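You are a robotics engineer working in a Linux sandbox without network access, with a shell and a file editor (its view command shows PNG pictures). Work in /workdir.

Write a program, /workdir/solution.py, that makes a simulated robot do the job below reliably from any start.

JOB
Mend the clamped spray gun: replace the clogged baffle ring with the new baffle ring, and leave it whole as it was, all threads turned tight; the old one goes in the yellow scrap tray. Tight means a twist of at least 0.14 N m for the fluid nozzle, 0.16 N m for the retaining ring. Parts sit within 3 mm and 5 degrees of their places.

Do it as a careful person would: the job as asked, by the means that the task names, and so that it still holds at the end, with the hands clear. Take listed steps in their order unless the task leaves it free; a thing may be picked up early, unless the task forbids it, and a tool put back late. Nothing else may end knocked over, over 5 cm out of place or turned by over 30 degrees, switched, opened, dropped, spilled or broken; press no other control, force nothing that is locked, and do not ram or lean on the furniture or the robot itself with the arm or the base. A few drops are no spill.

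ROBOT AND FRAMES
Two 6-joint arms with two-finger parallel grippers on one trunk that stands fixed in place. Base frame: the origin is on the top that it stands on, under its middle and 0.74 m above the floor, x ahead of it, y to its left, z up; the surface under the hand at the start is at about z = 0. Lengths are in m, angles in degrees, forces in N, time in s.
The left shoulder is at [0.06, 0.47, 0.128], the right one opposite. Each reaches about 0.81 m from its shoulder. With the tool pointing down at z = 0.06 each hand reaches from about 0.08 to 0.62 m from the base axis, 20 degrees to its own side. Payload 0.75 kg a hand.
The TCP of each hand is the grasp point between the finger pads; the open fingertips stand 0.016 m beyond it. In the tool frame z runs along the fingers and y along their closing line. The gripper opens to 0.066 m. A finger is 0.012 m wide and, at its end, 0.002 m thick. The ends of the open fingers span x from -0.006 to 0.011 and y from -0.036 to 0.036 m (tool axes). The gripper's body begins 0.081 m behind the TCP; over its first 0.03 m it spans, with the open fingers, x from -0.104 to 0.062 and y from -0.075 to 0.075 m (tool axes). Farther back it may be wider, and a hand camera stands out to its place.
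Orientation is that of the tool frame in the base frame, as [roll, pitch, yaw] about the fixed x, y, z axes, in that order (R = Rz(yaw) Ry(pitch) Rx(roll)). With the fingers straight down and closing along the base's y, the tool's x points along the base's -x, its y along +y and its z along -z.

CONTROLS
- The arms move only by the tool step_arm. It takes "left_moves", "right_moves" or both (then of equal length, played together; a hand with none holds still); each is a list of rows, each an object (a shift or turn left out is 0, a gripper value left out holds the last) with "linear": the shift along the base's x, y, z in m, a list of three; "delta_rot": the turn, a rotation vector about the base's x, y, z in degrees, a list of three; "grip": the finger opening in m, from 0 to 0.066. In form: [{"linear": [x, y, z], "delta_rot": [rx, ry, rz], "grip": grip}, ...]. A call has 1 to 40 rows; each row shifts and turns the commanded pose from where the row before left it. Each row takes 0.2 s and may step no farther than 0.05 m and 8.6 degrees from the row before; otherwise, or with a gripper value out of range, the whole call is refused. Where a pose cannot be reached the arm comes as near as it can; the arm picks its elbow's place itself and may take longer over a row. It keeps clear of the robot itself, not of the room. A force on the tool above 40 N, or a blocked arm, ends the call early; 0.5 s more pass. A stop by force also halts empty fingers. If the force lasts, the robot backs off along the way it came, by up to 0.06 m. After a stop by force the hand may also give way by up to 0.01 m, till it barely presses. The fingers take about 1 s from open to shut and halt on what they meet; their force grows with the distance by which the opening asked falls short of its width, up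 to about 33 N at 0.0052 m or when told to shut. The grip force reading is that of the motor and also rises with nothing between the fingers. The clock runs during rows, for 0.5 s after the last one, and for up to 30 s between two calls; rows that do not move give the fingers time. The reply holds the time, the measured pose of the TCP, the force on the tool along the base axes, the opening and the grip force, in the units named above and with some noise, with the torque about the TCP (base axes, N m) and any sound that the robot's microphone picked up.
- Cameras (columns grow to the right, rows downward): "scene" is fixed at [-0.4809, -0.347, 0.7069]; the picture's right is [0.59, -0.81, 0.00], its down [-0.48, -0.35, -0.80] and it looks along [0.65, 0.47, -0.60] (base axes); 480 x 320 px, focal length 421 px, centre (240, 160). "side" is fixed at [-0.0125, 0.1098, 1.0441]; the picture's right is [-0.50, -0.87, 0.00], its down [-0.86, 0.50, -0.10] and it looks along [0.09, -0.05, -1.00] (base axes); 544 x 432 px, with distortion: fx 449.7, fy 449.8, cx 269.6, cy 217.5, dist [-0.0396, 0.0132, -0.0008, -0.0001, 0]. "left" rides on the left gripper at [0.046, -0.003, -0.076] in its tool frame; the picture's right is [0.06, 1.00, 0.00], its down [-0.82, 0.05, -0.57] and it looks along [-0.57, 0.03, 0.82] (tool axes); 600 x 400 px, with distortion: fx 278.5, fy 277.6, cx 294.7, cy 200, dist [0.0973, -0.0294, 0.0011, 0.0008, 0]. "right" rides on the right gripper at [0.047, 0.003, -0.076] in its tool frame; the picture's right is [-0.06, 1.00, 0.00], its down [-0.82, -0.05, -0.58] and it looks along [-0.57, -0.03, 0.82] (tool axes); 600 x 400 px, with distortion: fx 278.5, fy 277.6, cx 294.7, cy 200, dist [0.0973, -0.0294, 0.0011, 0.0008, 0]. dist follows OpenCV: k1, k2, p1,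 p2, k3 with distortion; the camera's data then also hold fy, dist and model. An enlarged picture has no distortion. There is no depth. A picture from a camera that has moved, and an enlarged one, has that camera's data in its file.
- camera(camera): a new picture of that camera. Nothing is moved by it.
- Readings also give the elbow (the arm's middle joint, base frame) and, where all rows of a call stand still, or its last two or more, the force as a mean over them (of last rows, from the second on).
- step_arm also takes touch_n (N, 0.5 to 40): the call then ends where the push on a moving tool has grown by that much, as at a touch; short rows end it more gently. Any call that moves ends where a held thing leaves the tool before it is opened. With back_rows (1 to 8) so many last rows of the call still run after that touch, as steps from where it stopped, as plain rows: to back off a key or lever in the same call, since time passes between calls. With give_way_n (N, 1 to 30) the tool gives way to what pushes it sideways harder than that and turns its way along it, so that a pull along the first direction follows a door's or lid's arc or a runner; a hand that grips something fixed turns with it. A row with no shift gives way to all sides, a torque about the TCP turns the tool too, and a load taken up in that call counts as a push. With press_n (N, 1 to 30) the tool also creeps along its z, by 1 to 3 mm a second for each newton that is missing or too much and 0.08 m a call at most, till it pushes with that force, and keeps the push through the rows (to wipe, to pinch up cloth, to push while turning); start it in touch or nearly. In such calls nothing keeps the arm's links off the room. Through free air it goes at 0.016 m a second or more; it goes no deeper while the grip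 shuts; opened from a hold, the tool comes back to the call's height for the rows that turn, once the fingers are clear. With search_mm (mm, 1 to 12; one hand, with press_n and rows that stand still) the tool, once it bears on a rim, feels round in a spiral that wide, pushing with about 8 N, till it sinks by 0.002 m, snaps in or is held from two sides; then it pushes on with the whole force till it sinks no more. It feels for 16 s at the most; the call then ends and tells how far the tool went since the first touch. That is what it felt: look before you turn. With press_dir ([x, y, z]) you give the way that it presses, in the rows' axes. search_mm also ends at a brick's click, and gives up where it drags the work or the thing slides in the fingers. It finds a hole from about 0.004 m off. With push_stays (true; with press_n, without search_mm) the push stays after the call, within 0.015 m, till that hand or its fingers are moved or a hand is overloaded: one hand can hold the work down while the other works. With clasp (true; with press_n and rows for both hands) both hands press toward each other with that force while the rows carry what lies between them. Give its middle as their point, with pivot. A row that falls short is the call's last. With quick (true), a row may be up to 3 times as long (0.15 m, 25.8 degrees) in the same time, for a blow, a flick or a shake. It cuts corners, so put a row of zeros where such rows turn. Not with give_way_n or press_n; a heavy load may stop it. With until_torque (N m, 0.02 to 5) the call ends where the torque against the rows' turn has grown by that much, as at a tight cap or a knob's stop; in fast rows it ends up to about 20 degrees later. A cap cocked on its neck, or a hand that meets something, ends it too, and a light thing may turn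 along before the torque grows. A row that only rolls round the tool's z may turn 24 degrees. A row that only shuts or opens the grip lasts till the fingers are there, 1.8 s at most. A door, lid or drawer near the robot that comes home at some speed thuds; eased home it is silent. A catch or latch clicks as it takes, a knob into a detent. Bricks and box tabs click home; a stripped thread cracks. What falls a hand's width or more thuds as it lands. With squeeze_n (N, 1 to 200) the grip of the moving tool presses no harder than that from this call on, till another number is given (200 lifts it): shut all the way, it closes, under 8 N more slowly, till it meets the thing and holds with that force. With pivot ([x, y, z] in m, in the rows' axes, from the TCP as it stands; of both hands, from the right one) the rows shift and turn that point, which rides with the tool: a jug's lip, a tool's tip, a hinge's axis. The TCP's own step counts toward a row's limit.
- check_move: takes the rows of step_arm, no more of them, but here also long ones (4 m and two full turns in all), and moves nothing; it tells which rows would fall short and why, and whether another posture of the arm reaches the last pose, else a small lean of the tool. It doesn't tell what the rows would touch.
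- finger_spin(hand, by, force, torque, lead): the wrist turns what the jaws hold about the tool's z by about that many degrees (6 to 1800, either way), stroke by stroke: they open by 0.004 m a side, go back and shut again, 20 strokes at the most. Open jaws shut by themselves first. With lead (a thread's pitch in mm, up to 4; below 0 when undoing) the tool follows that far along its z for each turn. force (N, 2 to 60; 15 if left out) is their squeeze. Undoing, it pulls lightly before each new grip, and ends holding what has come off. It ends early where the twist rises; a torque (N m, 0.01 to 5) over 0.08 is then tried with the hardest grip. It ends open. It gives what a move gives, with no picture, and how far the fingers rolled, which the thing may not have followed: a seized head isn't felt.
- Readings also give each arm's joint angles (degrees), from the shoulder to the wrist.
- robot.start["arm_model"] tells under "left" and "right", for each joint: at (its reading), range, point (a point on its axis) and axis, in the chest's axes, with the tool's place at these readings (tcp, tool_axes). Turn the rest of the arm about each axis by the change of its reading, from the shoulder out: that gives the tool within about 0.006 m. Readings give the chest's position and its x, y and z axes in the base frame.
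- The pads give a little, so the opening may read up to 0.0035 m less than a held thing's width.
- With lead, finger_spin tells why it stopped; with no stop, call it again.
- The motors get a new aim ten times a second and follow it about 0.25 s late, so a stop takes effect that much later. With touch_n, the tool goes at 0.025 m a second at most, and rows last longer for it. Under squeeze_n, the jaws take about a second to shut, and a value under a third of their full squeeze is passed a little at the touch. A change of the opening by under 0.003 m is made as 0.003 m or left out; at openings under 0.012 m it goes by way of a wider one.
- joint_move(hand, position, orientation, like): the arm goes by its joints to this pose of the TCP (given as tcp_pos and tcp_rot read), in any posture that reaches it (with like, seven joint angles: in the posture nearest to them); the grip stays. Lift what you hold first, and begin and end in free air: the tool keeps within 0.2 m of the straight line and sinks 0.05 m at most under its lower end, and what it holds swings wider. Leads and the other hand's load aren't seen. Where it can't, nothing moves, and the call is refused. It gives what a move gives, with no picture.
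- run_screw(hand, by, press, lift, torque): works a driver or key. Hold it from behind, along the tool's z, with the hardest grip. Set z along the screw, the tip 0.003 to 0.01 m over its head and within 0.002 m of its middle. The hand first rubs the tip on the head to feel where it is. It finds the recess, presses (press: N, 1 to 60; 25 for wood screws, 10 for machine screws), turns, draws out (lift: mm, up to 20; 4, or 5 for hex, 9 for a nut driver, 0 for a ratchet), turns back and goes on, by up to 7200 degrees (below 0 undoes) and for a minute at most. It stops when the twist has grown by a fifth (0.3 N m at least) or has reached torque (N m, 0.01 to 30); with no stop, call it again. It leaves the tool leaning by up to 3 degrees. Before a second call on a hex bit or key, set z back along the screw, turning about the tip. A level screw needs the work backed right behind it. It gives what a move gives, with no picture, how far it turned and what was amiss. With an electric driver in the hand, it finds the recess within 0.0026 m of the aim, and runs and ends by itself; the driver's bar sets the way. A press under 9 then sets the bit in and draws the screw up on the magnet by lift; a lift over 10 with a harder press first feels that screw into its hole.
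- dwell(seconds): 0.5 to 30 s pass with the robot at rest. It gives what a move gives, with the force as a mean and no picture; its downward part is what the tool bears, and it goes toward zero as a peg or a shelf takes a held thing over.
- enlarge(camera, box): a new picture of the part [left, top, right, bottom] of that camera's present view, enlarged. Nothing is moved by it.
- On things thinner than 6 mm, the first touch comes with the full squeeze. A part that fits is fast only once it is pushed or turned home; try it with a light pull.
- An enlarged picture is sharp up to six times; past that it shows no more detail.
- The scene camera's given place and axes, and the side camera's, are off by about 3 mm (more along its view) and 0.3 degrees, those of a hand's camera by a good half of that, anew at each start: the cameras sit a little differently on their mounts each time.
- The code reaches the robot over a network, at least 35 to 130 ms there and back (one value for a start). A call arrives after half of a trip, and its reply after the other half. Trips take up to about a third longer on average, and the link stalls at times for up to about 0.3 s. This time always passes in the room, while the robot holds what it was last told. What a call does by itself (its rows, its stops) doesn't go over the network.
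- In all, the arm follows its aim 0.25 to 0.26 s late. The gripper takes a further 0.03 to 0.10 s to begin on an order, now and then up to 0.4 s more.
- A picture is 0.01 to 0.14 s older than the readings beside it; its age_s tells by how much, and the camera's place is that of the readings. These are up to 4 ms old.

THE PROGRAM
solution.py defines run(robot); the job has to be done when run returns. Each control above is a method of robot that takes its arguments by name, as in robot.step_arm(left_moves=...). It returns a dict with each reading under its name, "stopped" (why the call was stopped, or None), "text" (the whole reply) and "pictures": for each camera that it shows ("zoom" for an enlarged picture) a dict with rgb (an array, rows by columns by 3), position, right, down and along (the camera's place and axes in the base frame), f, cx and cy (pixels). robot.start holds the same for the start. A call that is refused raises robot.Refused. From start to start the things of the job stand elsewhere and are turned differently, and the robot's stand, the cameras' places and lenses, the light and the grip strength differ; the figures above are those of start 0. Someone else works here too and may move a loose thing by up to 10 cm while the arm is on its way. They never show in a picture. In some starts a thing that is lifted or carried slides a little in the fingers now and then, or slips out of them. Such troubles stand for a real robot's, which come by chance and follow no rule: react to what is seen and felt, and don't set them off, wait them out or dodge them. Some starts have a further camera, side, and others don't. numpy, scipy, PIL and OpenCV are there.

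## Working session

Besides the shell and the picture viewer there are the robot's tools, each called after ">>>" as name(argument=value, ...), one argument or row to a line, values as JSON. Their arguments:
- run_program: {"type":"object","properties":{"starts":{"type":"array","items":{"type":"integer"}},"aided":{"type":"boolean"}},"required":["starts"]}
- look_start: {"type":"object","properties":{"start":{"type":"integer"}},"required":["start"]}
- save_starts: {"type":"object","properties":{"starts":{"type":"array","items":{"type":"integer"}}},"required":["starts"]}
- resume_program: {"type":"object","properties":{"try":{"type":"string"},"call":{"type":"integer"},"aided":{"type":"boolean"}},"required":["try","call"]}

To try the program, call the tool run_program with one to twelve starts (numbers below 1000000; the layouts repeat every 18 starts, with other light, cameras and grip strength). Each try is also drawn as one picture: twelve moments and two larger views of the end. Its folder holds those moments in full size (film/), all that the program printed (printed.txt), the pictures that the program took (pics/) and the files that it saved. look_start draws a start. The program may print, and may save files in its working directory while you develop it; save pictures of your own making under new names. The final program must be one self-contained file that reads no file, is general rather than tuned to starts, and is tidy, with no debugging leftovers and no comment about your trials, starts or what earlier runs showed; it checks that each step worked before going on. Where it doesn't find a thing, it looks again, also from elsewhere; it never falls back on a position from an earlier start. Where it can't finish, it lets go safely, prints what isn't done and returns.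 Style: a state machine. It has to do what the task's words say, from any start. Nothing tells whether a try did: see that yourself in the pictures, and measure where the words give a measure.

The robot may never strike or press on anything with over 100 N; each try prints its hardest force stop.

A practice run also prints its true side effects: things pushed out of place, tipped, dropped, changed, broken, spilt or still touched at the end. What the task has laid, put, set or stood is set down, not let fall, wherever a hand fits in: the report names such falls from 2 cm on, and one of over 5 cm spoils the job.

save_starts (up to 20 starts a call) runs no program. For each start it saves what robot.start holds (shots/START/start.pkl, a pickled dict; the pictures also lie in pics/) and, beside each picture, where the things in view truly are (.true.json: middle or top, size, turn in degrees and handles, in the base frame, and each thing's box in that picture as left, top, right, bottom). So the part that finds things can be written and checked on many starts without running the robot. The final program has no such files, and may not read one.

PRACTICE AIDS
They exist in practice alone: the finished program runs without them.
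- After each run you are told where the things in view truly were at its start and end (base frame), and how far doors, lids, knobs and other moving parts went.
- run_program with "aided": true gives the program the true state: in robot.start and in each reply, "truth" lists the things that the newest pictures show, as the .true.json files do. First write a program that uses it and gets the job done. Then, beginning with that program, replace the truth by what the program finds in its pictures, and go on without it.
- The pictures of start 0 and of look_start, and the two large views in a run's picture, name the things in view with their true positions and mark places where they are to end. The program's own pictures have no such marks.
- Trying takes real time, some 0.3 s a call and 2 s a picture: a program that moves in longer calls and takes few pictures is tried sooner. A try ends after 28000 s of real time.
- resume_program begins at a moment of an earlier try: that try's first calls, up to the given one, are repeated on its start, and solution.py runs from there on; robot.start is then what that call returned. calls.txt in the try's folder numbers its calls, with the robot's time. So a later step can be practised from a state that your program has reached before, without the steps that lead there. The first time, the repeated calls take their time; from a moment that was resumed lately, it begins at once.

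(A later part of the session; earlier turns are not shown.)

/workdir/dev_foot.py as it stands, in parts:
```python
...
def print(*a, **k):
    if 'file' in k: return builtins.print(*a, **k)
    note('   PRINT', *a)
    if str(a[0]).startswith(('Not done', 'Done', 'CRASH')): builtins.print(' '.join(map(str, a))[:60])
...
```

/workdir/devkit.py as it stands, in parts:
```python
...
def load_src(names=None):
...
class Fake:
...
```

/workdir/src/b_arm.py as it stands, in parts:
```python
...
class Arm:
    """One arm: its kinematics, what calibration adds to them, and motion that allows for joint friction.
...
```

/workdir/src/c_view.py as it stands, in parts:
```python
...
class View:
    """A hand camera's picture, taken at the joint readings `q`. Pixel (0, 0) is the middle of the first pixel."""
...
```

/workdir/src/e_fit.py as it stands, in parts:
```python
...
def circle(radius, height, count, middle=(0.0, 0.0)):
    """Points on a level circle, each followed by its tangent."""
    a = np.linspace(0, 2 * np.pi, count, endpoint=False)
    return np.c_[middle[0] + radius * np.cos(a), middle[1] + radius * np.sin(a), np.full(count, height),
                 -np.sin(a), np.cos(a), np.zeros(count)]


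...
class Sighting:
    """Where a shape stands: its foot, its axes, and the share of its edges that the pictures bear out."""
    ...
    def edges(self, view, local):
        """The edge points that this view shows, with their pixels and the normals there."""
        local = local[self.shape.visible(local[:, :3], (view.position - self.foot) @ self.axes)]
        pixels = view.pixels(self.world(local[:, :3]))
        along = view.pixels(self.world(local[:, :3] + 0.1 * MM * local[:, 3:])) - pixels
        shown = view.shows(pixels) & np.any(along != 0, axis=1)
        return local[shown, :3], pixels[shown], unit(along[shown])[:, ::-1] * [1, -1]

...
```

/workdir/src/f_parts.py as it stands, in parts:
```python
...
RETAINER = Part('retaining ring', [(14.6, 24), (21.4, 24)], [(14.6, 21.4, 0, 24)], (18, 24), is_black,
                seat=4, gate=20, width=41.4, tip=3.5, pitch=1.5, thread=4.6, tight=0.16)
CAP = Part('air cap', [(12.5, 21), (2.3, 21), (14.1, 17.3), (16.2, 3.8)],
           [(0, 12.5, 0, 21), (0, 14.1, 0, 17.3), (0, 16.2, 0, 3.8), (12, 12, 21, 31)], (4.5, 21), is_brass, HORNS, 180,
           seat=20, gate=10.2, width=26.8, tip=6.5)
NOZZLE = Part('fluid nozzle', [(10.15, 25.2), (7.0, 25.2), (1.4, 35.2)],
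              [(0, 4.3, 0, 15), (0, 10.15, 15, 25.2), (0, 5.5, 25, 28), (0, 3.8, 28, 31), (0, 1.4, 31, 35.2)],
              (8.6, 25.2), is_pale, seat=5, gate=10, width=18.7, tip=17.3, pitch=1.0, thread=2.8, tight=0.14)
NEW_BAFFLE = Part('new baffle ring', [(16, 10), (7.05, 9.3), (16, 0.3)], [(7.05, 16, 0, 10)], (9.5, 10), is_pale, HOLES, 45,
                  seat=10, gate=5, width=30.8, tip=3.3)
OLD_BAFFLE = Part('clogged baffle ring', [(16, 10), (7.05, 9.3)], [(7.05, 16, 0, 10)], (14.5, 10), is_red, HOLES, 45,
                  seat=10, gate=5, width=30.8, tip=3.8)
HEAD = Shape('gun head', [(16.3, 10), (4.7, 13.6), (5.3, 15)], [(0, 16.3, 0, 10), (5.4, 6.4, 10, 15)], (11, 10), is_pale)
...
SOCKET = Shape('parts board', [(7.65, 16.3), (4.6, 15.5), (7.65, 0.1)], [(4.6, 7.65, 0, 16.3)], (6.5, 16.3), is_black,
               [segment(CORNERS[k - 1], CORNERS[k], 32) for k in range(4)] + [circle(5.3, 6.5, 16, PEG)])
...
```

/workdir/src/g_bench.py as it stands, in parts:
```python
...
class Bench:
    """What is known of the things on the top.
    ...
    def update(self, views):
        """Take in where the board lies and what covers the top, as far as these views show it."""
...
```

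```bash
cd /workdir; cat src/h_job.py
```

```text
# ---------------------------------------------------------------- the job

ASIDE, SOCKETED, SCRAPPED, FITTED = 'laid aside', 'stood in the socket', 'put in the scrap tray', 'fitted'
STEPS = [(RETAINER, ASIDE), (CAP, ASIDE), (NOZZLE, SOCKETED), (OLD_BAFFLE, SCRAPPED),
         (NEW_BAFFLE, FITTED), (NOZZLE, FITTED), (CAP, FITTED), (RETAINER, FITTED)]
LIES_OVER = {OLD_BAFFLE: (HEAD, 0.0), NEW_BAFFLE: (HEAD, 0.0), NOZZLE: (THROAT, 0.0),
             CAP: (NOZZLE, NOZZLE.seat), RETAINER: (CAP, CAP.seat)}

# Places of the hands for looking round and for waiting: x, y, z and the heading of the camera.
SURVEY = {'left': [(0.22, 0.22, 0.32, 0), (0.16, 0.12, 0.30, -25), (0.16, 0.04, 0.24, 0), (0.16, 0.04, 0.24, -45),
                   (0.18, 0.12, 0.26, -85), (0.25, 0.16, 0.30, -130), (0.26, 0.22, 0.30, -175), (0.13, 0.21, 0.25, -175),
                   (0.20, 0.20, 0.24, -120), (0.14, 0.21, 0.22, -50), (0.06, 0.20, 0.22, 0), (0.11, 0.20, 0.24, 80),
                   (0.12, 0.12, 0.23, 45), (0.17, 0.06, 0.25, 80), (0.17, 0.02, 0.24, 40), (0.19, 0.25, 0.28, 20)],
          'right': [(0.22, -0.22, 0.32, 0), (0.06, -0.20, 0.24, 0), (0.12, -0.20, 0.22, 45), (0.18, -0.12, 0.26, 85),
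                    (0.16, -0.03, 0.24, 45), (0.16, -0.02, 0.24, 0), (0.16, -0.05, 0.25, -45), (0.15, -0.10, 0.27, -70),
                    (0.10, -0.19, 0.26, -70)]}
LOOKOUTS = {'left': [(0.06, 0.20, 0.24, 0), (0.16, 0.14, 0.25, -60), (0.20, 0.21, 0.25, -150), (0.13, 0.16, 0.24, 45)],
            'right': [(0.06, -0.20, 0.24, 0), (0.16, -0.14, 0.25, 60), (0.20, -0.21, 0.25, 150), (0.13, -0.16, 0.24, -45)]}
WAITING = {'left': (0.20, 0.27, 0.27, 0), 'right': (0.24, -0.31, 0.32, 0)}

WIDE_OPEN = 0.066
HOVER = 0.035           # how far the hand stands back from a grasp for a look
STROKE = 316            # degrees that the wrist turns between two grips
MOST_SETBACKS = 8       # in one step of the job


def station(x, y, z, yaw):
    return np.array([x, y, z]), pointing_down(yaw)


class Mender:
    """The state machine. Each state is a method that returns the next one, or None at the end."""

    def __init__(self, robot):
        self.robot = robot
        self.left, self.right = Arm(robot, 'left'), Arm(robot, 'right')
        self.steps = list(STEPS)
        self.arm, self.bench, self.horns, self.tray = self.left, None, None, None
        self.seen = None        # the last sighting of the part of this step
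        self.hold = None        # how it sits in the fingers, while it is free in the hand
        self.target = None      # where it is to be set down
        self.gate = 0.0         # from what height over that place on it has to be let down with care
        self.setbacks = 0

    @property
    def part(self):
        return self.steps[0][0]

    @property
    def goal(self):
        return self.steps[0][1]

    def run(self):
        state = self.survey
        while state:
            try:
                state = state()
            except (Setback, self.robot.Refused) as setback:
                print('Setback:', setback)
                self.setbacks += 1
                state = self.recover if self.setbacks <= MOST_SETBACKS else self.give_up
            except Trouble as trouble:
                print('Trouble:', trouble)
                state = self.give_up

    # -- looking

    def sight(self, guess, reach=8 * MM, least=0.38):
        """A close look for a thing that is about where a guess has it."""
        view = self.arm.look_closely(guess.middle, guess.shape.radius + reach + 6 * MM)
        return view and best_fit([guess], [self.without_load(view)], reach, 0.005, 6, least)

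    def sight_part(self, guess):
        self.seen = self.sight(guess)
        if self.seen is None:
            self.seen = guess
            raise Setback('the %s is not where it was expected' % self.part.name)
        self.bench.follow_gun(self.seen)

    def check_hold(self):
        """See that the part is still in the hand, and how it sits there."""
        if not self.grips():
            raise Setback('the %s has left the fingers' % self.part.name)
        pose, grip = self.arm.pose(), self.hold.world(self.part.tip * UP)
        slid = [Sighting(self.part, grip + tip @ (self.hold.foot - grip) + slide * UP, tip @ self.hold.axes).carried(*pose)
                for slide in (0, 3 * MM, 6 * MM) for tip in turn(np.radians([[0, 0, 0], [0, -12, 0], [0, 12, 0]]))]
        view = self.arm.look_closely(slid[0].middle, self.part.radius + 0.014)
        seen = best_fit(slid, [view], 0.008, 0.005, 10, 0.45)
        if seen is not None:
            self.hold = seen.in_tool(*pose)

    def without_load(self, view):
        if self.hold is not None:
            rings = [circle(outer, z, 16)[:, :3] for _, outer, *heights in self.part.body for z in heights]
            view.hide(self.hold.carried(*self.arm.pose()).world(np.vstack(rings)))
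        return view

    def peek(self, place, distance):
        """Bring the hand to where its camera sees a place past the part in the fingers."""
        axes = self.target.tool_pose(self.hold)[1]
        self.go(place - axes @ [PAST_LOAD, 0, distance], axes)
        leaning = self.arm.pose()[1]
        if angle_between(leaning[:, 2], axes[:, 2]) > 4:
            self.arm.move((place - leaning @ [PAST_LOAD, 0, distance], leaning), may_lean=True)

    def look_from(self, stations):
        """Wide pictures from those of these stations that the hand has room in and reaches."""
        views = []
        for position, axes in stations:
            if self.bench.clearance(self.bench.obstacles(None, position), position, axes, WIDE_OPEN) > 0.005:
                try:
                    self.arm.travel(position, axes, grip=None if self.hold else WIDE_OPEN)
                except OutOfReach:
                    continue
                views.append(self.without_load(self.arm.look()))
        return views

    def look_at(self, place):
        """Pictures of a place from three sides, which differ with each setback."""
        stations = []
        for roll in np.array([-100, 0, 100]) + wrap(25 * self.setbacks, 75):
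            yaw = self.arm.bearing(place) + roll
            spot = place[:2] - 0.04 * heading(yaw)[:2]
            stations.append(station(*spot * max(1, 0.15 / np.linalg.norm(spot)), Arm.CRUISE, yaw))
        return self.look_from(stations)

    def look_round(self):
        """Pictures of this arm's whole side of the top."""
        return self.look_from([station(x, y, z, yaw + wrap(20 * self.setbacks, 60)) for x, y, z, yaw in LOOKOUTS[self.arm.name]])

    def shows_all_round(self, paint, place, radius):
        """Whether a fresh picture has that paint, or glare, all round a place."""
        disc = place + np.array([circle(share * radius, 0.0, 24)[:, :3] for share in (0.2, 0.4, 0.6, 0.8, 1.0)])
        colours = self.without_load(self.arm.look()).colours(disc).reshape(-1, 3)
        colours = colours[~np.isnan(colours[:, 0])]
        return len(colours) > 20 and np.mean(paint(colours) | (colours[:, 1] * self.arm.top_colour[1] > 250)) > 0.9

    def seat(self, part, rise=0.0):
        """A part as it sits on the gun."""
        return Sighting(part, self.bench.nose + (part.seat + rise) * UP, turn(UP * np.radians(self.horns)))

    # -- handling

    def go(self, position, axes, grip=None):
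        if np.linalg.norm(position - self.arm.pose()[0]) < 0.03:
            self.arm.move((position, axes), grip=grip, may_lean=True)
        else:
            self.arm.travel(position, axes, grip)

    def grips(self):
        return abs(self.arm.opening - self.part.width) < 5 * MM

    def take(self, position, axes):
        """Shut the fingers on the part from that pose."""
        self.arm.move((position, axes), step=0.005, free=False)
        if not self.arm.settle(position, axes):
            raise Setback('the fingers do not get round the ' + self.part.name)
        if self.arm is self.left and self.bench.on_gun(self.seen):
            self.arm.relax()
        self.arm.grip(0.0)
        if not self.grips():
            raise Setback('the fingers missed the ' + self.part.name)

    def comes_up(self):
        """Whether the part in the fingers follows a pull that is too light to lift the vice."""
        position, axes = self.arm.pose()
        for height in np.array([3, 5, 7.5, 10]) * MM:
            self.arm.move((position + height * UP, axes), step=0.002, free=False)
            rise = self.arm.pose()[0][2] - position[2]
            if rise > 4 * MM or (self.arm.push()[2] < -10 and rise < 1.5 * MM):
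                break
        return rise > 4 * MM

    def let_go(self):
        self.arm.relax(free=False)
        self.arm.grip(self.part.opening)
        self.hold = None

    def draw_back(self, by=HOVER):
        self.arm.shift(-by * self.arm.pose()[1][:, 2], 0.006, free=True)

    def screwing_pose(self, roll, back=0.0):
        """The pose on the gun's axis in which to grip the part, with the wrist at that roll."""
        position = self.seen.foot + (self.part.tip + FINGERTIP + back) * UP
        return position, pointing_down(self.arm.bearing(position) + roll)

    def clear_of_gun(self):
        """The height at which the part's foot is clear of what is under it on the gun."""
        under, seat = LIES_OVER[self.part]
        return self.bench.nose[2] + seat + under.height + 3 * MM

    def rise(self):
        self.arm.shift(np.clip(Arm.CRUISE - self.arm.pose()[0][2], 0, HOVER) * UP, 0.005, may_lean=True)

    def wait(self):
        self.arm.travel(*station(*WAITING[self.arm.name]), grip=WIDE_OPEN)

    def use(self, arm):
        """Let the other arm wait out of the way."""
        if arm is not self.arm:
            self.wait()
            self.arm = arm

    def step_done(self):
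        self.steps.pop(0)
        self.setbacks, self.seen = 0, None
        return self.begin_step

    # -- states

    def survey(self):
        """Look round with both hands; calibrate the arms by those pictures and find the things in them."""
        arms, views = [self.left, self.right], {}
        self.right.travel(*station(*WAITING['right']))
        for arm in arms:
            self.use(arm)
            arm.fix_aim()
            views[arm] = []
            for x, y, z, yaw in SURVEY[arm.name]:
                arm.move(station(x, y, z + 0.01 * self.setbacks, yaw + 10 * self.setbacks), may_lean=True)
                views[arm].append(arm.look())
            arm.fingers = fixed_pixels(views[arm])
            for view in views[arm]:
                view.hidden = arm.fingers
        self.use(self.left)
        cloud = calibrate(arms, views[self.left] + views[self.right])
        for arm in arms:
            arm.top_colour = arm.top_colour * np.nanmedian(seen_colours(views[arm], TOP[::3, ::3]), axis=(0, 1))
        self.bench, self.tray = Bench(views[self.left], cloud), find_tray(views[self.right])
        ring = self.bench.find(NEW_BAFFLE, views[self.left])
        if ring is not None:
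            self.bench.places[NEW_BAFFLE] = ring
        return self.study

    def study(self):
        """Measure the whole nose from three sides, so that it can be put together as it was."""
        rings, caps, self.horns = [], [], 0.0
        for roll in (100, -20, -140):
            position = self.bench.nose + 0.075 * UP
            self.go(position, pointing_down(self.arm.bearing(position) + roll))
            view = self.arm.look_closely(self.seat(CAP).middle, 0.036)
            rings.append(best_fit([self.seat(RETAINER)], [view], 0.008, 0.005, 3, 0.4))
            caps.append(best_fit([self.seat(CAP)], [view], 0.008, 0.005, 3, 0.4))
        rings, caps, self.horns = list(filter(None, rings)), list(filter(None, caps)), None
        if len(rings) < 2 or len(caps) < 2:
            raise Setback('the nose of the gun cannot be made out')
        self.bench.nose = np.median([s.foot - s.shape.seat * UP for s in rings + caps], axis=0)
        self.horns = caps[0].yaw + np.median([wrap(cap.yaw - caps[0].yaw, CAP.period) for cap in caps])
        self.setbacks = 0
        return self.begin_step

    def begin_step(self):
        if not self.steps:
            return self.finish
        self.use(self.right if self.goal == SCRAPPED else self.left)
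        self.seen = self.bench.places.get(self.part) if self.goal == FITTED else self.seat(self.part)
        return self.locate if self.seen else self.search

    def locate(self):
        """Bring the hand over the part and look at it from there."""
        for _ in range(3):
            guess = self.seen
            if self.part.pitch and self.bench.on_gun(guess) and self.goal != FITTED:
                position, axes = self.screwing_pose(-STROKE / 2)
            else:
                _, position, axes = self.bench.grasp(self.arm, guess)
            hover = position - HOVER * axes[:, 2]
            self.go(hover, axes, grip=self.part.opening)
            self.seen = self.sight(guess, reach=0.014)
            if self.seen is None:
                self.seen = guess
                return self.search
            if np.linalg.norm(self.seen.foot - guess.foot) < 3 * MM and angle_between(self.seen.axes[:, 2], guess.axes[:, 2]) < 5:
                break
        self.bench.follow_gun(self.seen)
        if not self.bench.on_gun(self.seen):
            self.bench.places[self.part] = self.seen
            return self.step_done() if self.goal in (ASIDE, SOCKETED) else self.pick
        if self.goal == FITTED:
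            return self.verify
        return self.unscrew if self.part.pitch else self.pick

    def search(self):
        """Look for the part round the place where it was last seen, and then all over the top."""
        self.bench.places.pop(self.part, None)
        views = self.look_at(self.seen.foot) if self.seen else []
        self.seen = views and self.bench.find(self.part, views)
        if not self.seen or self.seen.support < 0.7:
            views += self.look_round()
            self.bench.update(views)
            self.seen = self.bench.find(self.part, views)
        self.setbacks += 1
        if self.seen is None or self.setbacks > MOST_SETBACKS:
            raise Setback('the %s is nowhere to be seen' % self.part.name)
        return self.locate

    def unscrew(self):
        """Turn the part stroke by stroke till it is at the end of its thread and a light pull takes it up."""
        part = self.part
        for stroke in range(9):
            position, axes = self.screwing_pose(-STROKE / 2)
            self.take(position, axes)
            self.arm.roll(20, 5)
            self.arm.roll(STROKE - 20)
            if stroke * STROKE / 360 * part.pitch > 0.75 * part.thread and self.comes_up():
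                self.hold = self.seen.in_tool(position, axes)
                return self.lift
            self.let_go()
            self.arm.roll(-STROKE)
            self.sight_part(self.seen)
        raise Trouble('the %s does not come off' % part.name)

    def pick(self):
        _, position, axes = self.bench.grasp(self.arm, self.seen)
        planned = self.seen
        near = position - 0.014 * axes[:, 2]
        self.arm.move((position - HOVER * axes[:, 2], axes), (near, axes), step=0.008)
        self.arm.settle(near, axes, across=1 * MM, along=2 * MM, degrees=1.5)
        self.sight_part(planned)
        if np.linalg.norm(self.seen.middle - planned.middle) > 3 * MM:
            raise Setback('the %s has moved' % self.part.name)
        self.take(position + self.seen.middle - planned.middle, axes)
        hold = self.seen.in_tool(*self.arm.pose())
        if not self.comes_up():
            raise Setback('the %s does not come up' % self.part.name)
        self.hold = hold
        return self.lift

    def lift(self):
        """Draw the part straight up till it is clear of what it sat on."""
        foot = self.hold.carried(*self.arm.pose()).foot
        rise = self.clear_of_gun() - foot[2] + 4 * MM if self.bench.on_gun(self.seen) else 0.02
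        self.arm.shift(max(rise, 3 * MM) * UP, 0.004)
        self.check_hold()
        self.bench.places.pop(self.part, None)
        return self.carry

    def carry(self):
        """Bring the part near its place, and see that the place is where and as it should be."""
        part, yaws = self.part, range(0, 360, 15)
        if self.goal == FITTED:
            foot, self.gate = self.seat(part, part.thread).foot, part.gate - part.thread
            yaws = self.horns + np.arange(0, 360, part.period) if len(part.marks) else yaws
            under = Sighting(LIES_OVER[part][0], self.bench.nose + LIES_OVER[part][1] * UP)
        elif self.goal == SOCKETED:
            foot, self.gate, under = self.bench.board.foot + 1 * MM * UP, SOCKET.height - 1 * MM, self.bench.board
        else:
            foot, self.gate, under = self.tray if self.goal == SCRAPPED else self.bench.free_spot(self.arm, part), 4 * MM, None
        if foot is None:
            return self.find_place
        self.target = self.bench.setting(self.arm, self.hold, foot, yaws)
        if under is None:
            self.peek(foot, 0.17)
            paint, radius = (is_yellow, 0.035) if self.goal == SCRAPPED else (is_wood, part.radius + 4 * MM)
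            return self.approach if self.shows_all_round(paint, foot, radius) else self.find_place
        self.peek(under.middle, 0.09)
        under = self.sight(under, reach=0.012, least=0.3)
        if under is None:
            return self.find_place
        self.bench.follow_gun(under)
        self.target.foot = at(under.foot, foot[2]) + 0.4 * MM * np.sqrt(max(self.setbacks - 1, 0)) * heading(137 * self.setbacks)
        return self.approach

    def approach(self):
        """Hold the part over its place, and see once more how it sits in the fingers."""
        clear = self.clear_of_gun() - self.target.foot[2] if self.goal == FITTED else self.gate
        self.arm.move(self.target.tool_pose(self.hold, clear + 0.04), may_lean=True)
        self.arm.move(self.target.tool_pose(self.hold, clear + 0.01), step=0.015)
        self.check_hold()
        self.arm.move(self.target.tool_pose(self.hold, clear + 3 * MM), step=0.006)
        if clear > self.gate + 5 * MM:
            self.arm.settle(*self.target.tool_pose(self.hold, clear + 3 * MM), across=1 * MM, along=2 * MM, degrees=1.5)
        return self.lower

    def find_place(self):
        """The part's place is not as it was: look round, with the part in the hand."""
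        views = self.look_round()
        self.bench.update(views)
        if self.goal == SCRAPPED:
            self.tray = find_tray(views)
        raise Setback('the place for the %s had to be sought again' % self.part.name)

    def lower(self):
        """Let the part down by stages, and go on only while it follows."""
        arm, target = self.arm, self.target
        ready = target.tool_pose(self.hold, self.gate + 2 * MM)
        arm.move(ready, step=0.003, free=False)
        arm.settle(*ready, across=0.35 * MM if self.goal in (FITTED, SOCKETED) else 2 * MM)
        last = -0.5 * MM if self.goal == FITTED else 0.3 * MM
        depths = self.gate - np.array([0.5, 3, 6, 11, 16]) * MM
        for stage in (*depths[depths > last + 1.5 * MM], last):
            arm.move(target.tool_pose(self.hold, stage), step=0.002, free=False)
            above = self.hold.carried(*arm.pose()).foot[2] - target.foot[2]
            if above > stage + 2.3 * MM:
                raise Setback('the %s does not go down: it stays %.1f mm high' % (self.part.name, above / MM))
        self.let_go()
        self.draw_back()
        self.seen = target
        return self.verify

    def verify(self):
        """See that the part sits where it was set down."""
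        self.sight_part(self.seen)
        if self.goal != FITTED:
            self.bench.places[self.part] = self.seen
            if self.goal == SCRAPPED:
                self.tray = find_tray(self.look_at(self.seen.foot))
                if self.tray is not None and np.linalg.norm(self.seen.foot - self.tray) > 0.045:
                    raise Setback('the %s is not in the tray' % self.part.name)
            return self.step_done()
        seat = self.seat(self.part)
        off = self.seen.foot - seat.foot
        askew = abs(wrap(self.seen.yaw - seat.yaw, self.part.period)) if len(self.part.marks) else 0.0
        if not self.bench.on_gun(self.seen) or off[2] > self.part.thread + 1.8 * MM or self.seen.tilt > 3.5 or askew > 3:
            print('The %s does not sit right yet.' % self.part.name)
            self.setbacks += 1
            return self.pick if self.setbacks <= MOST_SETBACKS else self.give_up
        return self.tighten if self.part.pitch else self.step_done()

    def tighten(self):
        """Screw the part on stroke by stroke, in small turns near its seat, till the twist is well over tight."""
        arm, part, twists, idle = self.arm, self.part, [0.0] * 8, 0.05
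        arm.move(self.screwing_pose(STROKE / 2, HOVER))
        for _ in range(8):
            self.take(*self.screwing_pose(STROKE / 2))
            arm.shift(-1.5 * MM * UP, 0.002)
            gap, turned = self.seen.foot[2] - self.seat(part).foot[2], 0
            while turned < STROKE:
                near = gap - part.pitch * turned / 360 < 0.8 * MM or twists[-1] - idle > 0.5 * part.tight
                by = min(10 if near else 40, STROKE - turned)
                arm.roll(-by, 10)
                turned += by
                twists.append(arm.twist())
                idle = np.clip(np.median(twists[8:24]), 0.02, 0.08)
                if np.mean(twists[-2:]) - idle > 1.6 * part.tight or np.mean(twists[-8:]) - idle > 1.1 * part.tight:
                    self.let_go()
                    self.draw_back()
                    self.sight_part(self.seat(part))
                    if self.seen.foot[2] - self.seat(part).foot[2] > 1.3 * MM:
                        raise Trouble('the %s jams above its seat' % part.name)
                    return self.step_done()
            self.let_go()
            arm.roll(STROKE)
            self.sight_part(self.seen)
        raise Trouble('the %s does not get tight' % part.name)

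    def recover(self):
        """Get the hand clear, with the part if it is free in the fingers, and take up the step again."""
        if self.horns is None:
            return self.survey
        if self.hold is not None and not self.grips():
            self.hold = None
        if self.hold is None:
            self.let_go()
        self.rise()
        self.arm.fix_aim()
        if self.hold is not None:
            return self.carry
        return self.locate if self.seen else self.search

    def give_up(self):
        print('Not done:', '; '.join('%s not %s' % (part.name, goal) for part, goal in self.steps))
        actions = [self.let_go, self.rise, self.wait]
        if self.hold is not None and self.grips():
            self.steps = [(self.part, ASIDE)]
            actions.insert(0, lambda: self.carry() == self.approach and self.approach()())
        for action in actions:
            try:
                action()
            except (Setback, self.robot.Refused) as setback:
                print('While letting go:', setback)
        return None

    def finish(self):
        self.wait()
        print('Done.')
        return None


def run(robot):
    Mender(robot).run()
```

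```bash
cd /workdir; cat dev_foot.py dev_drop.py devkit.py kp.py ed.py sm.py nn.sh
```

```text
# ======== development logging
import pickle, time, traceback
np.set_printoptions(precision=1, suppress=True, linewidth=220)
_notes = open('notes.txt', 'w')
def note(*a): print(*a, file=_notes, flush=True)
import builtins
def print(*a, **k):
    if 'file' in k: return builtins.print(*a, **k)
    note('   PRINT', *a)
    if str(a[0]).startswith(('Not done', 'Done', 'CRASH')): builtins.print(' '.join(map(str, a))[:60])
def desc(s): return 'None' if s is None else '%s %s tilt %.1f yaw %.1f sup %.2f' % (s.shape.name, s.foot * 1000, s.tilt, s.yaw, s.support)
class Rec:
    def __init__(s, robot):
        s.__dict__.update(r=robot, start=robot.start, Refused=robot.Refused, n=0, last=robot.start, truth={}, pics=0, told=set(), fmax=0)
    def __getattr__(s, n):
        f = getattr(s.r, n)
        def g(**kw):
            s.n += 1
            r = f(**kw)
            if 'time_s' in r: s.last = r
            if n in ('camera', 'enlarge'): s.pics += 1
            for t in r.get('truth', []): s.truth[t['name']] = t
            s.fresh = {t['name'] for t in r.get('truth', [])}
            for l in r['text'].split('\n'):
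                if 'time_s' in r and not l.startswith(('left_', 'right_', 'chest', 'time_s', 'left joints', 'right joints', 'stops so')) and not (l.startswith('hardest') and l in s.told):
                    s.told.add(l); note('      !', s.n, l[:300])
            return r
        return g
KEEP = []
def _logged(name):
    f = getattr(Mender, name)
    def g(self, *a, **k):
        note('%s t %.0f call %d pic %d %s p %s yaw %.0f' % (name.upper(), self.robot.last['time_s'], self.robot.n, self.robot.pics, '%s/%s' % (self.part.name, self.goal) if self.steps else '', self.arm.pose()[0] * 1000, yaw_of(self.arm.pose()[1])))
        try: return f(self, *a, **k)
        except self.robot.Refused as e: raise RuntimeError(e)
    g.__name__ = name
    setattr(Mender, name, g)
for _n in [n for n in vars(Mender)][[n for n in vars(Mender)].index('survey'):]:
    if not _n.startswith('_'): _logged(_n)
_bf = best_fit
def best_fit(guesses, views, *a, **k):
    s = _bf(guesses, views, *a, **k); name = guesses[0].shape.name; rb = views[0].arm.robot; t = rb.truth.get(name)
    note('   fit', name if s is None else '', desc(s), 'views', len(views), 'pic', rb.pics, '' if t is None else 'TRUE %s z %.0f tilt %s yaw %s' % (np.array(t['centre'][:2]) * 1000, t['foot_top_z'][0] * 1000, t['tilt'], t['yaw']))
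    if len(views) == 1:
        v = views[0]; KEEP.append(dict(pic=rb.pics, name=name, rgb=cv2.imencode('.jpg', v.rgb, [1, 96])[1], position=v.position, axes=v.axes, focal=v.focal, centre=v.centre, dist=v.dist, top=v.arm.top_colour, guess=(guesses[0].foot, guesses[0].axes), fit=s and (s.foot, s.axes, s.support), tool=v.arm.pose(), truth=t))
    return s
_tw = Arm.twist
def _twist(self):
    t = _tw(self); print('%.2f' % t, end=' ', file=_notes); return t
Arm.twist = _twist
_mv = Arm.move
def _move(self, *poses, **k):
    _mv(self, *poses, **k)
    if not k.get('free', True): note('   mv miss', (self.pose()[0] - poses[-1][0]) * 1000, 'F', self.reply[self.name + '_contact_force'], 'open %.1f' % (self.opening * 1000))
Arm.move = _move
_st = Arm.settle
def _settle(self, p, r, **k):
    n = self.robot.n; ok = _st(self, p, r, **k); note('   settle', self.robot.n - n, *(x * s for x, s in zip(self.miss(p, r), (1000, 1))), '' if ok else 'FAILED'); return ok
Arm.settle = _settle
def run(robot):
    m = Mender(Rec(robot))
    try: m.run()
    except Exception: note(traceback.format_exc()); print('CRASH')
    finally:
        note('END', m.robot.last['time_s'], m.robot.n); pickle.dump(KEEP, open('keep.pkl', 'wb'))

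# ======== drop experiment
def pack(v, pic): return dict(pic={k: x for k, x in pic.items() if k != 'rgb'}, rgb=cv2.imencode('.jpg', v.rgb, [1, 95])[1], q=v.q)
_vi = View.__init__
def _vinit(self, picture, arm, q): _vi(self, picture, arm, q); self.pic = picture
View.__init__ = _vinit
class Dropper(Mender):
    def carry(self):
        rng = np.random.default_rng(int(self.robot.last['time_s'] * 100)); a = self.arm
        t = rng.uniform(0.15, 0.9); p = at(self.bench.nose * (1 - t) + t * self.bench.board.world(at((-40, 30), 0) * MM), 0.22); p[1] = min(p[1], 0.23)
        a.travel(p - [0, 0.02, 0], pointing_down(a.bearing(p)))
        self.robot.step_arm(left_moves=[{'linear': [0, 0.004, 0], 'grip': self.part.opening}] + [{'linear': [0, 0.02, 0]}, {'linear': [0, 0.01, 0]}])
        a.read(self.robot.dwell(seconds=2)); a.lose_aim(); self.hold = None
        self.dropped.append((self.part.name, p)); return self.step_done()
    def finish(self):
        a = self.left; out = dict(start=self.robot.start, errors=a.errors, top=a.top_colour, fingers=a.fingers, bench={k: v for k, v in vars(self.bench).items() if k not in ('places', 'board')}, board=(self.bench.board.foot, self.bench.board.axes), parts=[])
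        self.bench.places = {}
        out['round'] = [pack(v, v.pic) for v in self.look_round()]
        off = self.bench.nose - [*self.robot.truth['clamped spray gun']['centre'][:2], 0] - [0, 0.03, 0]; off[2] = 0; out['off'] = off
        for name, p in self.dropped:
            t = self.robot.truth.get(name); d = dict(name=name, p=p, views=[pack(v, v.pic) for v in self.look_at(p)], close=[])
            t = d['truth'] = self.robot.truth.get(name); note('DROP', name, p * 1000, t)
            c = np.array(t['centre']) + off
            if c[2] > -0.02:
                for roll in (-60, 60):
                    if self.look_from([(at(c, 0.12 if np.hypot(*(c - self.bench.nose)[:2]) > 0.06 else 0.2), pointing_down(a.bearing(c) + roll))]):
                        v = a.look_closely(c, 0.04)
                        if v: d['close'].append(pack(v, v.pic))
                d['truth'] = self.robot.truth.get(name)
            out['parts'].append(d)
        pickle.dump(out, open('drop.pkl', 'wb')); print('Done.')
def run(robot):
    m = Dropper(Rec(robot)); m.dropped = []; m.steps = [(RETAINER, ASIDE), (CAP, ASIDE), (NOZZLE, SOCKETED), (OLD_BAFFLE, ASIDE), (NEW_BAFFLE, FITTED)]
    try: m.run()
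    except Exception: note(traceback.format_exc()); print('CRASH')
    finally: note('END', m.robot.last['time_s'], m.robot.n)
import pickle, sys, os, time, numpy as np
def load_src(names=None):
    import glob
    ns = {'__name__': 'srcmod'}
    import types
    m = types.ModuleType('srcmod'); sys.modules['srcmod'] = m
    for f in sorted(glob.glob('/workdir/src/*.py')):
        if names and os.path.basename(f)[0] not in names: continue
        exec(compile(open(f).read(), f, 'exec'), m.__dict__)
    return m
class Rec:
    """records the calls"""
    def __init__(s, robot):
        s.__dict__.update(r=robot, start=robot.start, Refused=robot.Refused, log=[('start', {}, robot.start)])
    def __getattr__(s, n):
        if n.startswith('__'): raise AttributeError(n)
        f = getattr(s.r, n)
        def g(**kw):
            r = f(**kw); s.log.append((n, kw, r)); return r
        return g
    def __reduce__(s): return (dict, ())
    def save(s): pickle.dump(s.log, open('log.pkl', 'wb'))
class Fake:
    def __init__(s, start): s.start = start
_f = None
def note(*a):
    global _f
    if _f is None: _f = open('notes.txt', 'w')
    print(*a, file=_f, flush=True)
def extra(r):
    return [l for l in r['text'].split('\n') if not any(l.startswith(x) for x in ('left_', 'right_', 'chest', 'time_s', 'left joints', 'right joints'))]
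np.set_printoptions(precision=2, suppress=True, linewidth=200)
from devkit import *
S = load_src(); globals().update({k: v for k, v in S.__dict__.items() if k[0] != '_'})
SH={s.name:s for s in (RETAINER,CAP,NOZZLE,NEW_BAFFLE,OLD_BAFFLE,HEAD,SOCKET)}
class FA:
    def __init__(s,k): s.k=k; s.top_colour=k['top']
    def camera_pose(s,q): return s.k['position'],s.k['axes']
def view_of(k):
    v=View(dict(rgb=cv2.imdecode(k['rgb'],1),f=k['focal'][0],fy=k['focal'][1],cx=k['centre'][0]+.5,cy=k['centre'][1]+.5,dist=k['dist']),FA(k),None); return v
def keeps(run): return pickle.load(open(f'/workdir/runs/{run}/keep.pkl','rb'))
def desc(s): return 'None' if s is None else '%s %s tilt %.1f yaw %.1f sup %.2f' % (s.shape.name, s.foot * 1000, s.tilt, s.yaw, s.support)
def draw(v,*ss):
    im=v.rgb.copy()
    for s,col in zip(ss,((0,255,0),(255,0,255),(255,0,0))):
        if s is None: continue
        for L in (s.shape.outline,s.shape.marks):
            if len(L):
                for u in s.edges(v,L)[1]: cv2.circle(im,(int(round(u[0])),int(round(u[1]))),1,col,-1)
    return im
def sheet(ims,cols=3,w=450):
    ims=[cv2.resize(i,(w,w*2//3),interpolation=cv2.INTER_AREA) for i in ims]; ims+=[ims[0]*0]*(-len(ims)%cols)
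    cv2.imwrite('/workdir/view/a.png',np.vstack([np.hstack(ims[k:k+cols]) for k in range(0,len(ims),cols)])[...,::-1])
if __name__=='__main__':
    ims=[]
    for a in sys.argv[1:]:
        run,pics=a.split(':')
        for k in keeps(run):
            if str(k['pic']) in pics.split(','):
                v=view_of(k); sh=SH[k['name']]; g=Sighting(sh,*k['guess']); ims.append(draw(v,k['fit'] and Sighting(sh,*k['fit']),g)); cv2.putText(ims[-1],'%s %d'%(run,k['pic']),(5,25),0,0.8,(255,255,0),2)
                print(run,k['pic'],v.rgb.shape,np.nanmedian(v.colours(g.world(sh.face)),0),g.painted([v]),[round(refine(c,[v],(1.2,.8,.5,.3,.2,.2),.005,6).support,2) for c in candidates([g],[v],.008,.0005,3)])
    sheet(ims)
def edit(f, *pairs):
    f='/workdir/src/'+f if '/' not in f else f
    s=open(f).read()
    for a,b in pairs:
        if isinstance(a,tuple):
            assert s.count(a[0])==1,(a[0],s.count(a[0])); i=s.index(a[0]); j=s.index(a[1],i+len(a[0])); s=s[:i]+b+s[j:]
        else:
            assert s.count(a)==1,(a,s.count(a)); s=s.replace(a,b)
    open(f,'w').write(s)
import sys,glob,re,os
SHORT=[('retaining ring','RET'),('air cap','CAP'),('fluid nozzle','NOZ'),('new baffle ring','NEW'),('clogged baffle ring','OLD'),('Setback: ',''),('the ',''),('laid aside','aside'),('stood in socket','sock'),('put in scrap tray','tray'),('does not go down: it stays','stuck'),(' mm high','')]
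def sh(s):
    for a,b in SHORT: s=s.replace(a,b)
    return s
for run in sys.argv[1:]:
  for d in sorted(glob.glob(f'/workdir/runs/{run}*_start*' if '_' not in run else f'/workdir/runs/{run}'),key=lambda d:int(d.split('start')[1])):
    if not os.path.exists(d+'/notes.txt'): print(d,'no notes'); continue
    L=open(d+'/notes.txt').read().split('\n'); out=[]; st=''; tw=[]; fm=0; cur=[]
    for l in L:
        m=re.match(r'([A-Z_]+) t (\d+) call (\d+) pic \d+ (.*?) p \[',l)
        if m:
            st='%s@%s'%(m[1].lower(),m[3])
            if m[1]=='SEARCH': out.append(st+' '+sh(m[4]))
            if cur: tw.append('/'.join(cur[-3:]).replace('0.','.')); cur=[]
        m=re.match(r'((?:-?\d\.\d\d )+)',l)
        if m: cur+=m[1].split()
        if 'PRINT' in l and 'Done.' not in l: out.append(st+' '+sh(l.split('PRINT ')[1])[:70])
        if re.search(r'^\s+! ',l) and 'hardest' not in l: out.append(sh(l.strip())[:90])
        if 'Error' in l: out.append(l[:150])
        m=re.search(r'F \[(.*?)\]',l)
        if m: fm=max(fm,max(abs(float(x)) for x in m[1].split(',')))
    print(d.split('/')[-1],'OK' if any('PRINT Done.' in l for l in L) else 'FAIL',L[-2].replace('END ',''),'F%.0f'%fm,' '.join(tw),'|','; '.join(out[:7]),'...%d more'%(len(out)-7) if len(out)>7 else '')
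#!/bin/bash
# nn.sh run from_call to_call
awk -v a=$2 -v b=$3 '/^[A-Z_]+ t [0-9]+ call/{c=$5} c>=a && c<=b' runs/$1/notes.txt | sed 's/views 1 //; s/tilt /t/g; s/ yaw / y/g; s/retaining ring/RET/g; s/air cap/CAP/g; s/fluid nozzle/NOZ/g; s/new baffle ring/NEW/g; s/clogged baffle ring/OLD/g; s/  */ /g; s/\[ /[/g' | cut -c1-${4:-130}
```

```bash
cd /workdir; for s in 20 24 37 39 43 45 46 49; do echo == $s; grep -h DROP runs/023_start$s/notes.txt | python3 -c "
import sys,re
for l in sys.stdin:
    m=re.match(r'DROP (.*?) \[(.*?)\] (.*)',l); t=eval(m[3]); print('%-20s'%m[1],m[2], [round(x*1000) for x in t['centre']], [round(x*1000) for x in t['foot_top_z']], 'tilt',t['tilt'],'yaw',t['yaw'])
"; done; grep -h DROP runs/023_start20/notes.txt | head -1
```

```text
== 20
retaining ring       157.1 224.  220.  [120, 188, 21] [-3, 44] tilt 30 yaw -71.0
air cap              162.2 192.5 220.  [247, 122, 16] [0, 31] tilt 0 yaw -73.0
fluid nozzle         170.5 143.2 220.  [224, 128, 10] [-4, 24] tilt 90 yaw 177.0
clogged baffle ring  159.  212.2 220.  [146, 174, 16] [-6, 39] tilt 90 yaw 49.0
new baffle ring      180.9  78.3 220.  [-403, 565, -735] [-740, -730] tilt 0 yaw -124.0
== 24
retaining ring       135.3 154.  220.  [135, 138, 12] [0, 24] tilt 0 yaw -73.0
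air cap              146.3 123.8 220.  [72, 37, 14] [-11, 39] tilt 99 yaw -155.0
fluid nozzle         164.3  73.6 220.  [206, 143, 13] [-9, 34] tilt 131 yaw 112.0
clogged baffle ring  152.6 106.2 220.  [-24, 81, 5] [0, 10] tilt 180 yaw -102.0
new baffle ring      163.7  75.2 220.  [-5, 94, 12] [-1, 25] tilt 153 yaw -158.0
== 37
retaining ring        90.  121.6 220.  [62, 127, 19] [-2, 39] tilt 21 yaw -60.0
air cap               66.4 166.8 220.  [87, 159, 14] [-4, 33] tilt 98 yaw -23.0
fluid nozzle          96.2 110.1 220.  [103, 70, 24] [4, 45] tilt 65 yaw -128.0
clogged baffle ring   31. 230. 220. [30, 212, 17] [12, 22] tilt 0 yaw -120.0
new baffle ring       77.8 145.4 220.  [57, 132, 36] [14, 58] tilt 94 yaw 91.0
== 39
retaining ring       102.1 133.4 220.  [113, 131, 19] [-2, 40] tilt 21 yaw -67.0
air cap              109.   99.8 220.  [11, 140, 14] [-11, 39] tilt 98 yaw 83.0
fluid nozzle          85.8 211.2 220.  [84, 218, 25] [3, 46] tilt 131 yaw 136.0
clogged baffle ring   90.5 188.8 220.  [90, 160, 11] [-3, 26] tilt 26 yaw -124.0
new baffle ring       93.8 172.7 220.  [92, 147, 28] [8, 48] tilt 46 yaw -107.0
== 43
retaining ring       112.7 194.9 220.  [121, 149, 12] [0, 24] tilt 0 yaw -60.0
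air cap              137.9 129.6 220.  [240, 174, 14] [-11, 39] tilt 98 yaw -38.0
fluid nozzle         108.7 205.3 220.  [122, 183, 30] [12, 47] tilt 0 yaw -58.0
clogged baffle ring  158.1  78.  220.  [33, 90, 5] [0, 10] tilt 0 yaw -56.0
new baffle ring      138.9 127.5 220.  [143, 68, 19] [14, 24] tilt 180 yaw -37.0
== 45
retaining ring       127.8 202.4 220.  [126, 189, 24] [12, 36] tilt 0 yaw -54.0
air cap              131.2  36.7 220.  [78, 167, 26] [4, 48] tilt 99 yaw 175.0
fluid nozzle         129.6 113.8 220.  [188, 121, 10] [-9, 30] tilt 65 yaw -76.0
clogged baffle ring  130.5  62.9 220.  [158, 139, 5] [0, 10] tilt 180 yaw 68.0
new baffle ring      128.2 182.  220.  [126, 134, 5] [0, 10] tilt 180 yaw -57.0
== 46
== 49
retaining ring       118.4 118.  220.  [121, 129, 23] [-1, 47] tilt 149 yaw 63.0
air cap              114.4 146.5 220.  [108, 79, 28] [6, 50] tilt 99 yaw 71.0
fluid nozzle         118.7 118.  220.  [244, 125, 10] [-4, 25] tilt 90 yaw -170.0
clogged baffle ring  116.  134.9 220.  [145, 82, 30] [8, 52] tilt 90 yaw 150.0
new baffle ring      109.  184.4 220.  [116, 171, 17] [12, 22] tilt 0 yaw -164.0
DROP retaining ring [157.1 224.  220. ] {'name': 'retaining ring', 'centre': [0.12, 0.188, 0.021], 'size': [0.043, 0.043, 0.024], 'yaw': -71.0, 'tilt': 30, 'foot_top_z': [-0.003, 0.044]}
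```

```bash
cd /workdir; grep -l "left the" runs/*/notes.txt 2>/dev/null; grep -h -B4 "left the tool" runs/02[0-2]*/notes.txt runs/01*/notes.txt 2>/dev/null | cut -c1-200 | head -40; python3 sm.py 020 022 023 | cut -c1-260
```

```text
runs/022_start22/notes.txt
runs/022_start26/notes.txt
runs/023_start49/notes.txt
LIFT t 327 call 227 pic 48 fluid nozzle/stood in the socket p [183.5  38.5 171.5] yaw 83
   mv miss [-0.1  0.1  0.3] F [-0.4, 0.5, -4.0] open 18.9
   fit  fluid nozzle [184.2  39.3 146.2] tilt 0.5 yaw -134.8 sup 0.85 views 1 pic 49 TRUE [180.  40.] z 146 tilt 0 yaw 92.0
CARRY t 328 call 229 pic 49 fluid nozzle/stood in the socket p [183.4  38.6 180.2] yaw 83
      ! 230 stopped in row 6 (left hand): the held thing left the tool; the commanded pose is now the measured one
   PRINT Setback: the left arm was stopped: stopped in row 6 (left hand): the held thing left the tool; the commanded pose is now the measured one
--
LIFT t 199 call 129 pic 38 air cap/laid aside p [124.9  42.3 167.2] yaw -80
   mv miss [ 0.2  0.7 -1.8] F [0.2, 1.0, -4.6] open 27.6
   fit  air cap [125.1  42.6 162.7] tilt 1.3 yaw -93.8 sup 0.64 views 1 pic 39 TRUE [128.  42.] z 139 tilt 9 yaw -98.0
CARRY t 201 call 131 pic 39 air cap/laid aside p [125.1  43.  187.2] yaw -80
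      ! 132 stopped in row 1 (left hand): the held thing left the tool; the commanded pose is now the measured one
   PRINT Setback: the left arm was stopped: stopped in row 1 (left hand): the held thing left the tool; the commanded pose is now the measured one
020_start0 FAIL 811.0 502 F15 .15/.28/.29 | search@413 CAP/fitted; search@424 CAP/fitted; search@435 CAP/fitted; search@445 CAP/fitted; search@456 CAP/fitted; search@468 CAP/fitted; search@468 CAP is nowhere to be seen ...4 more
020_start3 OK 724.9 554 F12 .19/.28/.25 .21/.37/.36 |  
020_start7 OK 750.4 579 F13 .09/.19/.33 .05/.07/.04 .22/.33/.60 | tighten@471 RET is not where it was expected 
020_start11 OK 757.7 595 F13 .12/.26/.35 .32/.18/.50 | lower@307 NOZ stuck 10.7 
020_start12 OK 730.3 591 F13 .16/.33/.27 .22/.34/.59 |  
020_start14 FAIL 737.8 432 F16  | unscrew@157 fingers missed NOZ; unscrew@170 fingers missed NOZ; unscrew@178 fingers missed NOZ; unscrew@192 fingers missed NOZ; unscrew@203 fingers missed NOZ; unscrew@211 fingers missed NOZ; find_place@320 place for OLD had t
022_start14 FAIL 324.2 185 F8  | search@123 CAP/aside; search@123 CAP is nowhere to be seen; search@140 CAP/aside; search@140 CAP is nowhere to be seen; search@151 CAP/aside; search@151 CAP is nowhere to be seen; search@162 CAP/aside ...4 more
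022_start18 OK 788.8 620 F13 .21/.23/.33 .16/.30/.34 | verify@322 The NEW does not sit right yet. 
022_start20 FAIL 702.8 385 F8  | study@55 nose of gun cannot be made out; study@114 nose of gun cannot be made out; survey@120 left arm cannot reach [0.1 0.2 0.3]; survey@143 left arm cannot reach [0.2 0.1 0.3]; study@229 nose of gun cannot be made out; survey
022_start22 FAIL 450.0 288 F9  | ! 230 stopped in row 6 (left hand): held thing left tool; commanded pose is now measured o; carry@229 left arm was stopped: stopped in row 6 (left hand): held thing left to; search@237 NOZ/sock; search@237 NOZ is nowhere to be 
022_start23 OK 845.0 681 F12 .22/.25/.30 .37/.19/.62 | lower@317 NOZ stuck 3.5; search@494 RET/fitted; pick@502 RET does not come up; pick@517 RET does not come up 
022_start24 FAIL    fit  parts board [147.3 249.1  11.8] tilt 0.0 yaw 27.1 sup 0.55 views 16 pic 25  F0  |  
022_start26 OK 885.7 667 F12 .19/.31/.25 .19/.25/.46 | ! 132 stopped in row 1 (left hand): held thing left tool; commanded pose is now measured o; carry@131 left arm was stopped: stopped in row 1 (left hand): held thing left to; pick@140 CAP does not come up; 
022_start27 OK 762.3 597 F14 .16/.31/.24 .25/.33/.78 | pick@118 CAP does not come up 
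022_start28 OK 736.6 562 F13 .22/.25/.30 .31/.13/.66 | lower@413 CAP stuck 10.1 
022_start31 OK 699.3 532 F20 .13/.27/.32 .21/.30/.53 |  
022_start33 OK 745.2 584 F14 .15/.30/.24 .12/.27/.37 |  
022_start34 OK 778.7 614 F16 .25/.24/.29 .07/.06/.06 .17/.29/.48 | pick@125 CAP does not come up; tighten@513 RET is not where it was expected 
023_start20 OK 481.0 278 F8  | ! 108 heard: thud; ! 123 heard: thud; ! 175 heard: thud; ! 194 heard: thud; ! 218 heard: thud, thud 
023_start24 OK 456.6 277 F7  | ! 110 heard: thud; ! 133 heard: thud; ! 188 heard: thud; ! 206 heard: thud 
023_start37 OK 463.8 279 F8  | ! 108 heard: thud; ! 126 heard: thud; ! 199 heard: thud; ! 221 heard: thud 
023_start39 OK 469.7 286 F7  | ! 107 heard: thud; ! 123 heard: thud; ! 176 heard: thud; ! 219 heard: thud 
023_start43 OK 447.7 270 F8  | ! 104 heard: thud; ! 119 heard: thud; ! 170 heard: thud; ! 192 heard: thud; ! 209 heard: thud 
023_start45 OK 507.6 312 F11  | ! 113 heard: thud; unscrew@140 NOZ is not where it was expected; ! 209 heard: thud; ! 227 heard: thud 
023_start46 FAIL 248.1 155 F7  | search@116 CAP/aside; locate@130 left arm cannot reach [ 0.3 -0.1  0. ]; locate@133 left arm cannot reach [ 0.3 -0.1  0. ]; locate@136 left arm cannot reach [ 0.3 -0.1  0. ]; locate@139 left arm cannot reach [ 0.3 -0.1  0. ]; l
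023_start49 OK 468.1 296 F7  | ! 112 heard: thud; ! 130 stopped in row 7 (left hand): held thing left tool; commanded pose is now measured o; lift@129 left arm was stopped: stopped in row 7 (left hand): held thing left to; ! 148 heard: thud; ! 202 heard: thud;
```

```bash
cd /workdir; cat > dd.py <<'E'
from devkit import *
S = load_src(); globals().update({k: v for k, v in S.__dict__.items() if k[0] != '_'})
SH={s.name:s for s in (RETAINER,CAP,NOZZLE,NEW_BAFFLE,OLD_BAFFLE,HEAD,SOCKET)}
STARTS=(20,24,37,39,43,45,49)
def desc(s): return 'None' if s is None else '%s mid %s tilt %.0f sup %.2f' % (s.shape.name[:9], np.round(s.middle * 1000), s.tilt, s.support)
def load(n,run='023'):
    D=pickle.load(open(f'/workdir/runs/{run}_start{n}/drop.pkl','rb'))
    a=Arm(Fake(D['start']),'left'); a.errors=D['errors']; a.top_colour=D['top']; a.fingers=D['fingers']
    b=Bench.__new__(Bench); b.__dict__.update(D['bench']); b.places={}; b.board=Sighting(SOCKET,*D['board'])
    def un(p,wide=True):
        v=View(dict(p['pic'],rgb=cv2.imdecode(p['rgb'],1)),a,p['q'])
        if wide: v.hidden=a.fingers
        return v
    D['round']=[un(p) for p in D['round']]
    for p in D['parts']:
        p['views']=[un(x) for x in p['views']]; p['close']=[un(x,False) for x in p['close']]
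        p['c']=np.array(p['truth']['centre'])+D['off']; p['shape']=SH[p['name']]
    return a,b,D
def draw(v,*ss):
    im=v.rgb.copy()
    for s,col in zip(ss,((0,255,0),(255,0,255),(255,0,0))):
        if s is None: continue
        for L in (s.outline(v) if hasattr(s,'outline') else s.shape.outline,s.shape.marks):
            if len(L):
                for u in s.edges(v,L)[1]: cv2.circle(im,(int(round(u[0])),int(round(u[1]))),1,col,-1)
    return im
def sheet(ims,cols=3,w=450,h=None,out='a'):
    ims=[cv2.resize(i,(w,h or w*2//3),interpolation=cv2.INTER_AREA) for i in ims]; ims+=[ims[0]*0]*(-len(ims)%cols)
    cv2.imwrite(f'/workdir/view/{out}.png',np.vstack([np.hstack(ims[k:k+cols]) for k in range(0,len(ims),cols)])[...,::-1])
E
cat > t24.py <<'E'
from dd import *
ims=[]
for n in STARTS:
    a,b,D=load(n)
    for p in D['parts']:
        if p['close']:
            im=p['close'][0].rgb.copy(); h,w=im.shape[:2]; im=cv2.resize(im,(300,200),interpolation=cv2.INTER_AREA); cv2.putText(im,'%d %s %d'%(n,p['name'][:5],p['truth']['tilt']),(3,15),0,0.5,(0,0,255),2)
        else: im=np.zeros((200,300,3),np.uint8)
        ims.append(im)
sheet(ims,5,300)
E
python3 t24.py
```

```text
(no output)
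```

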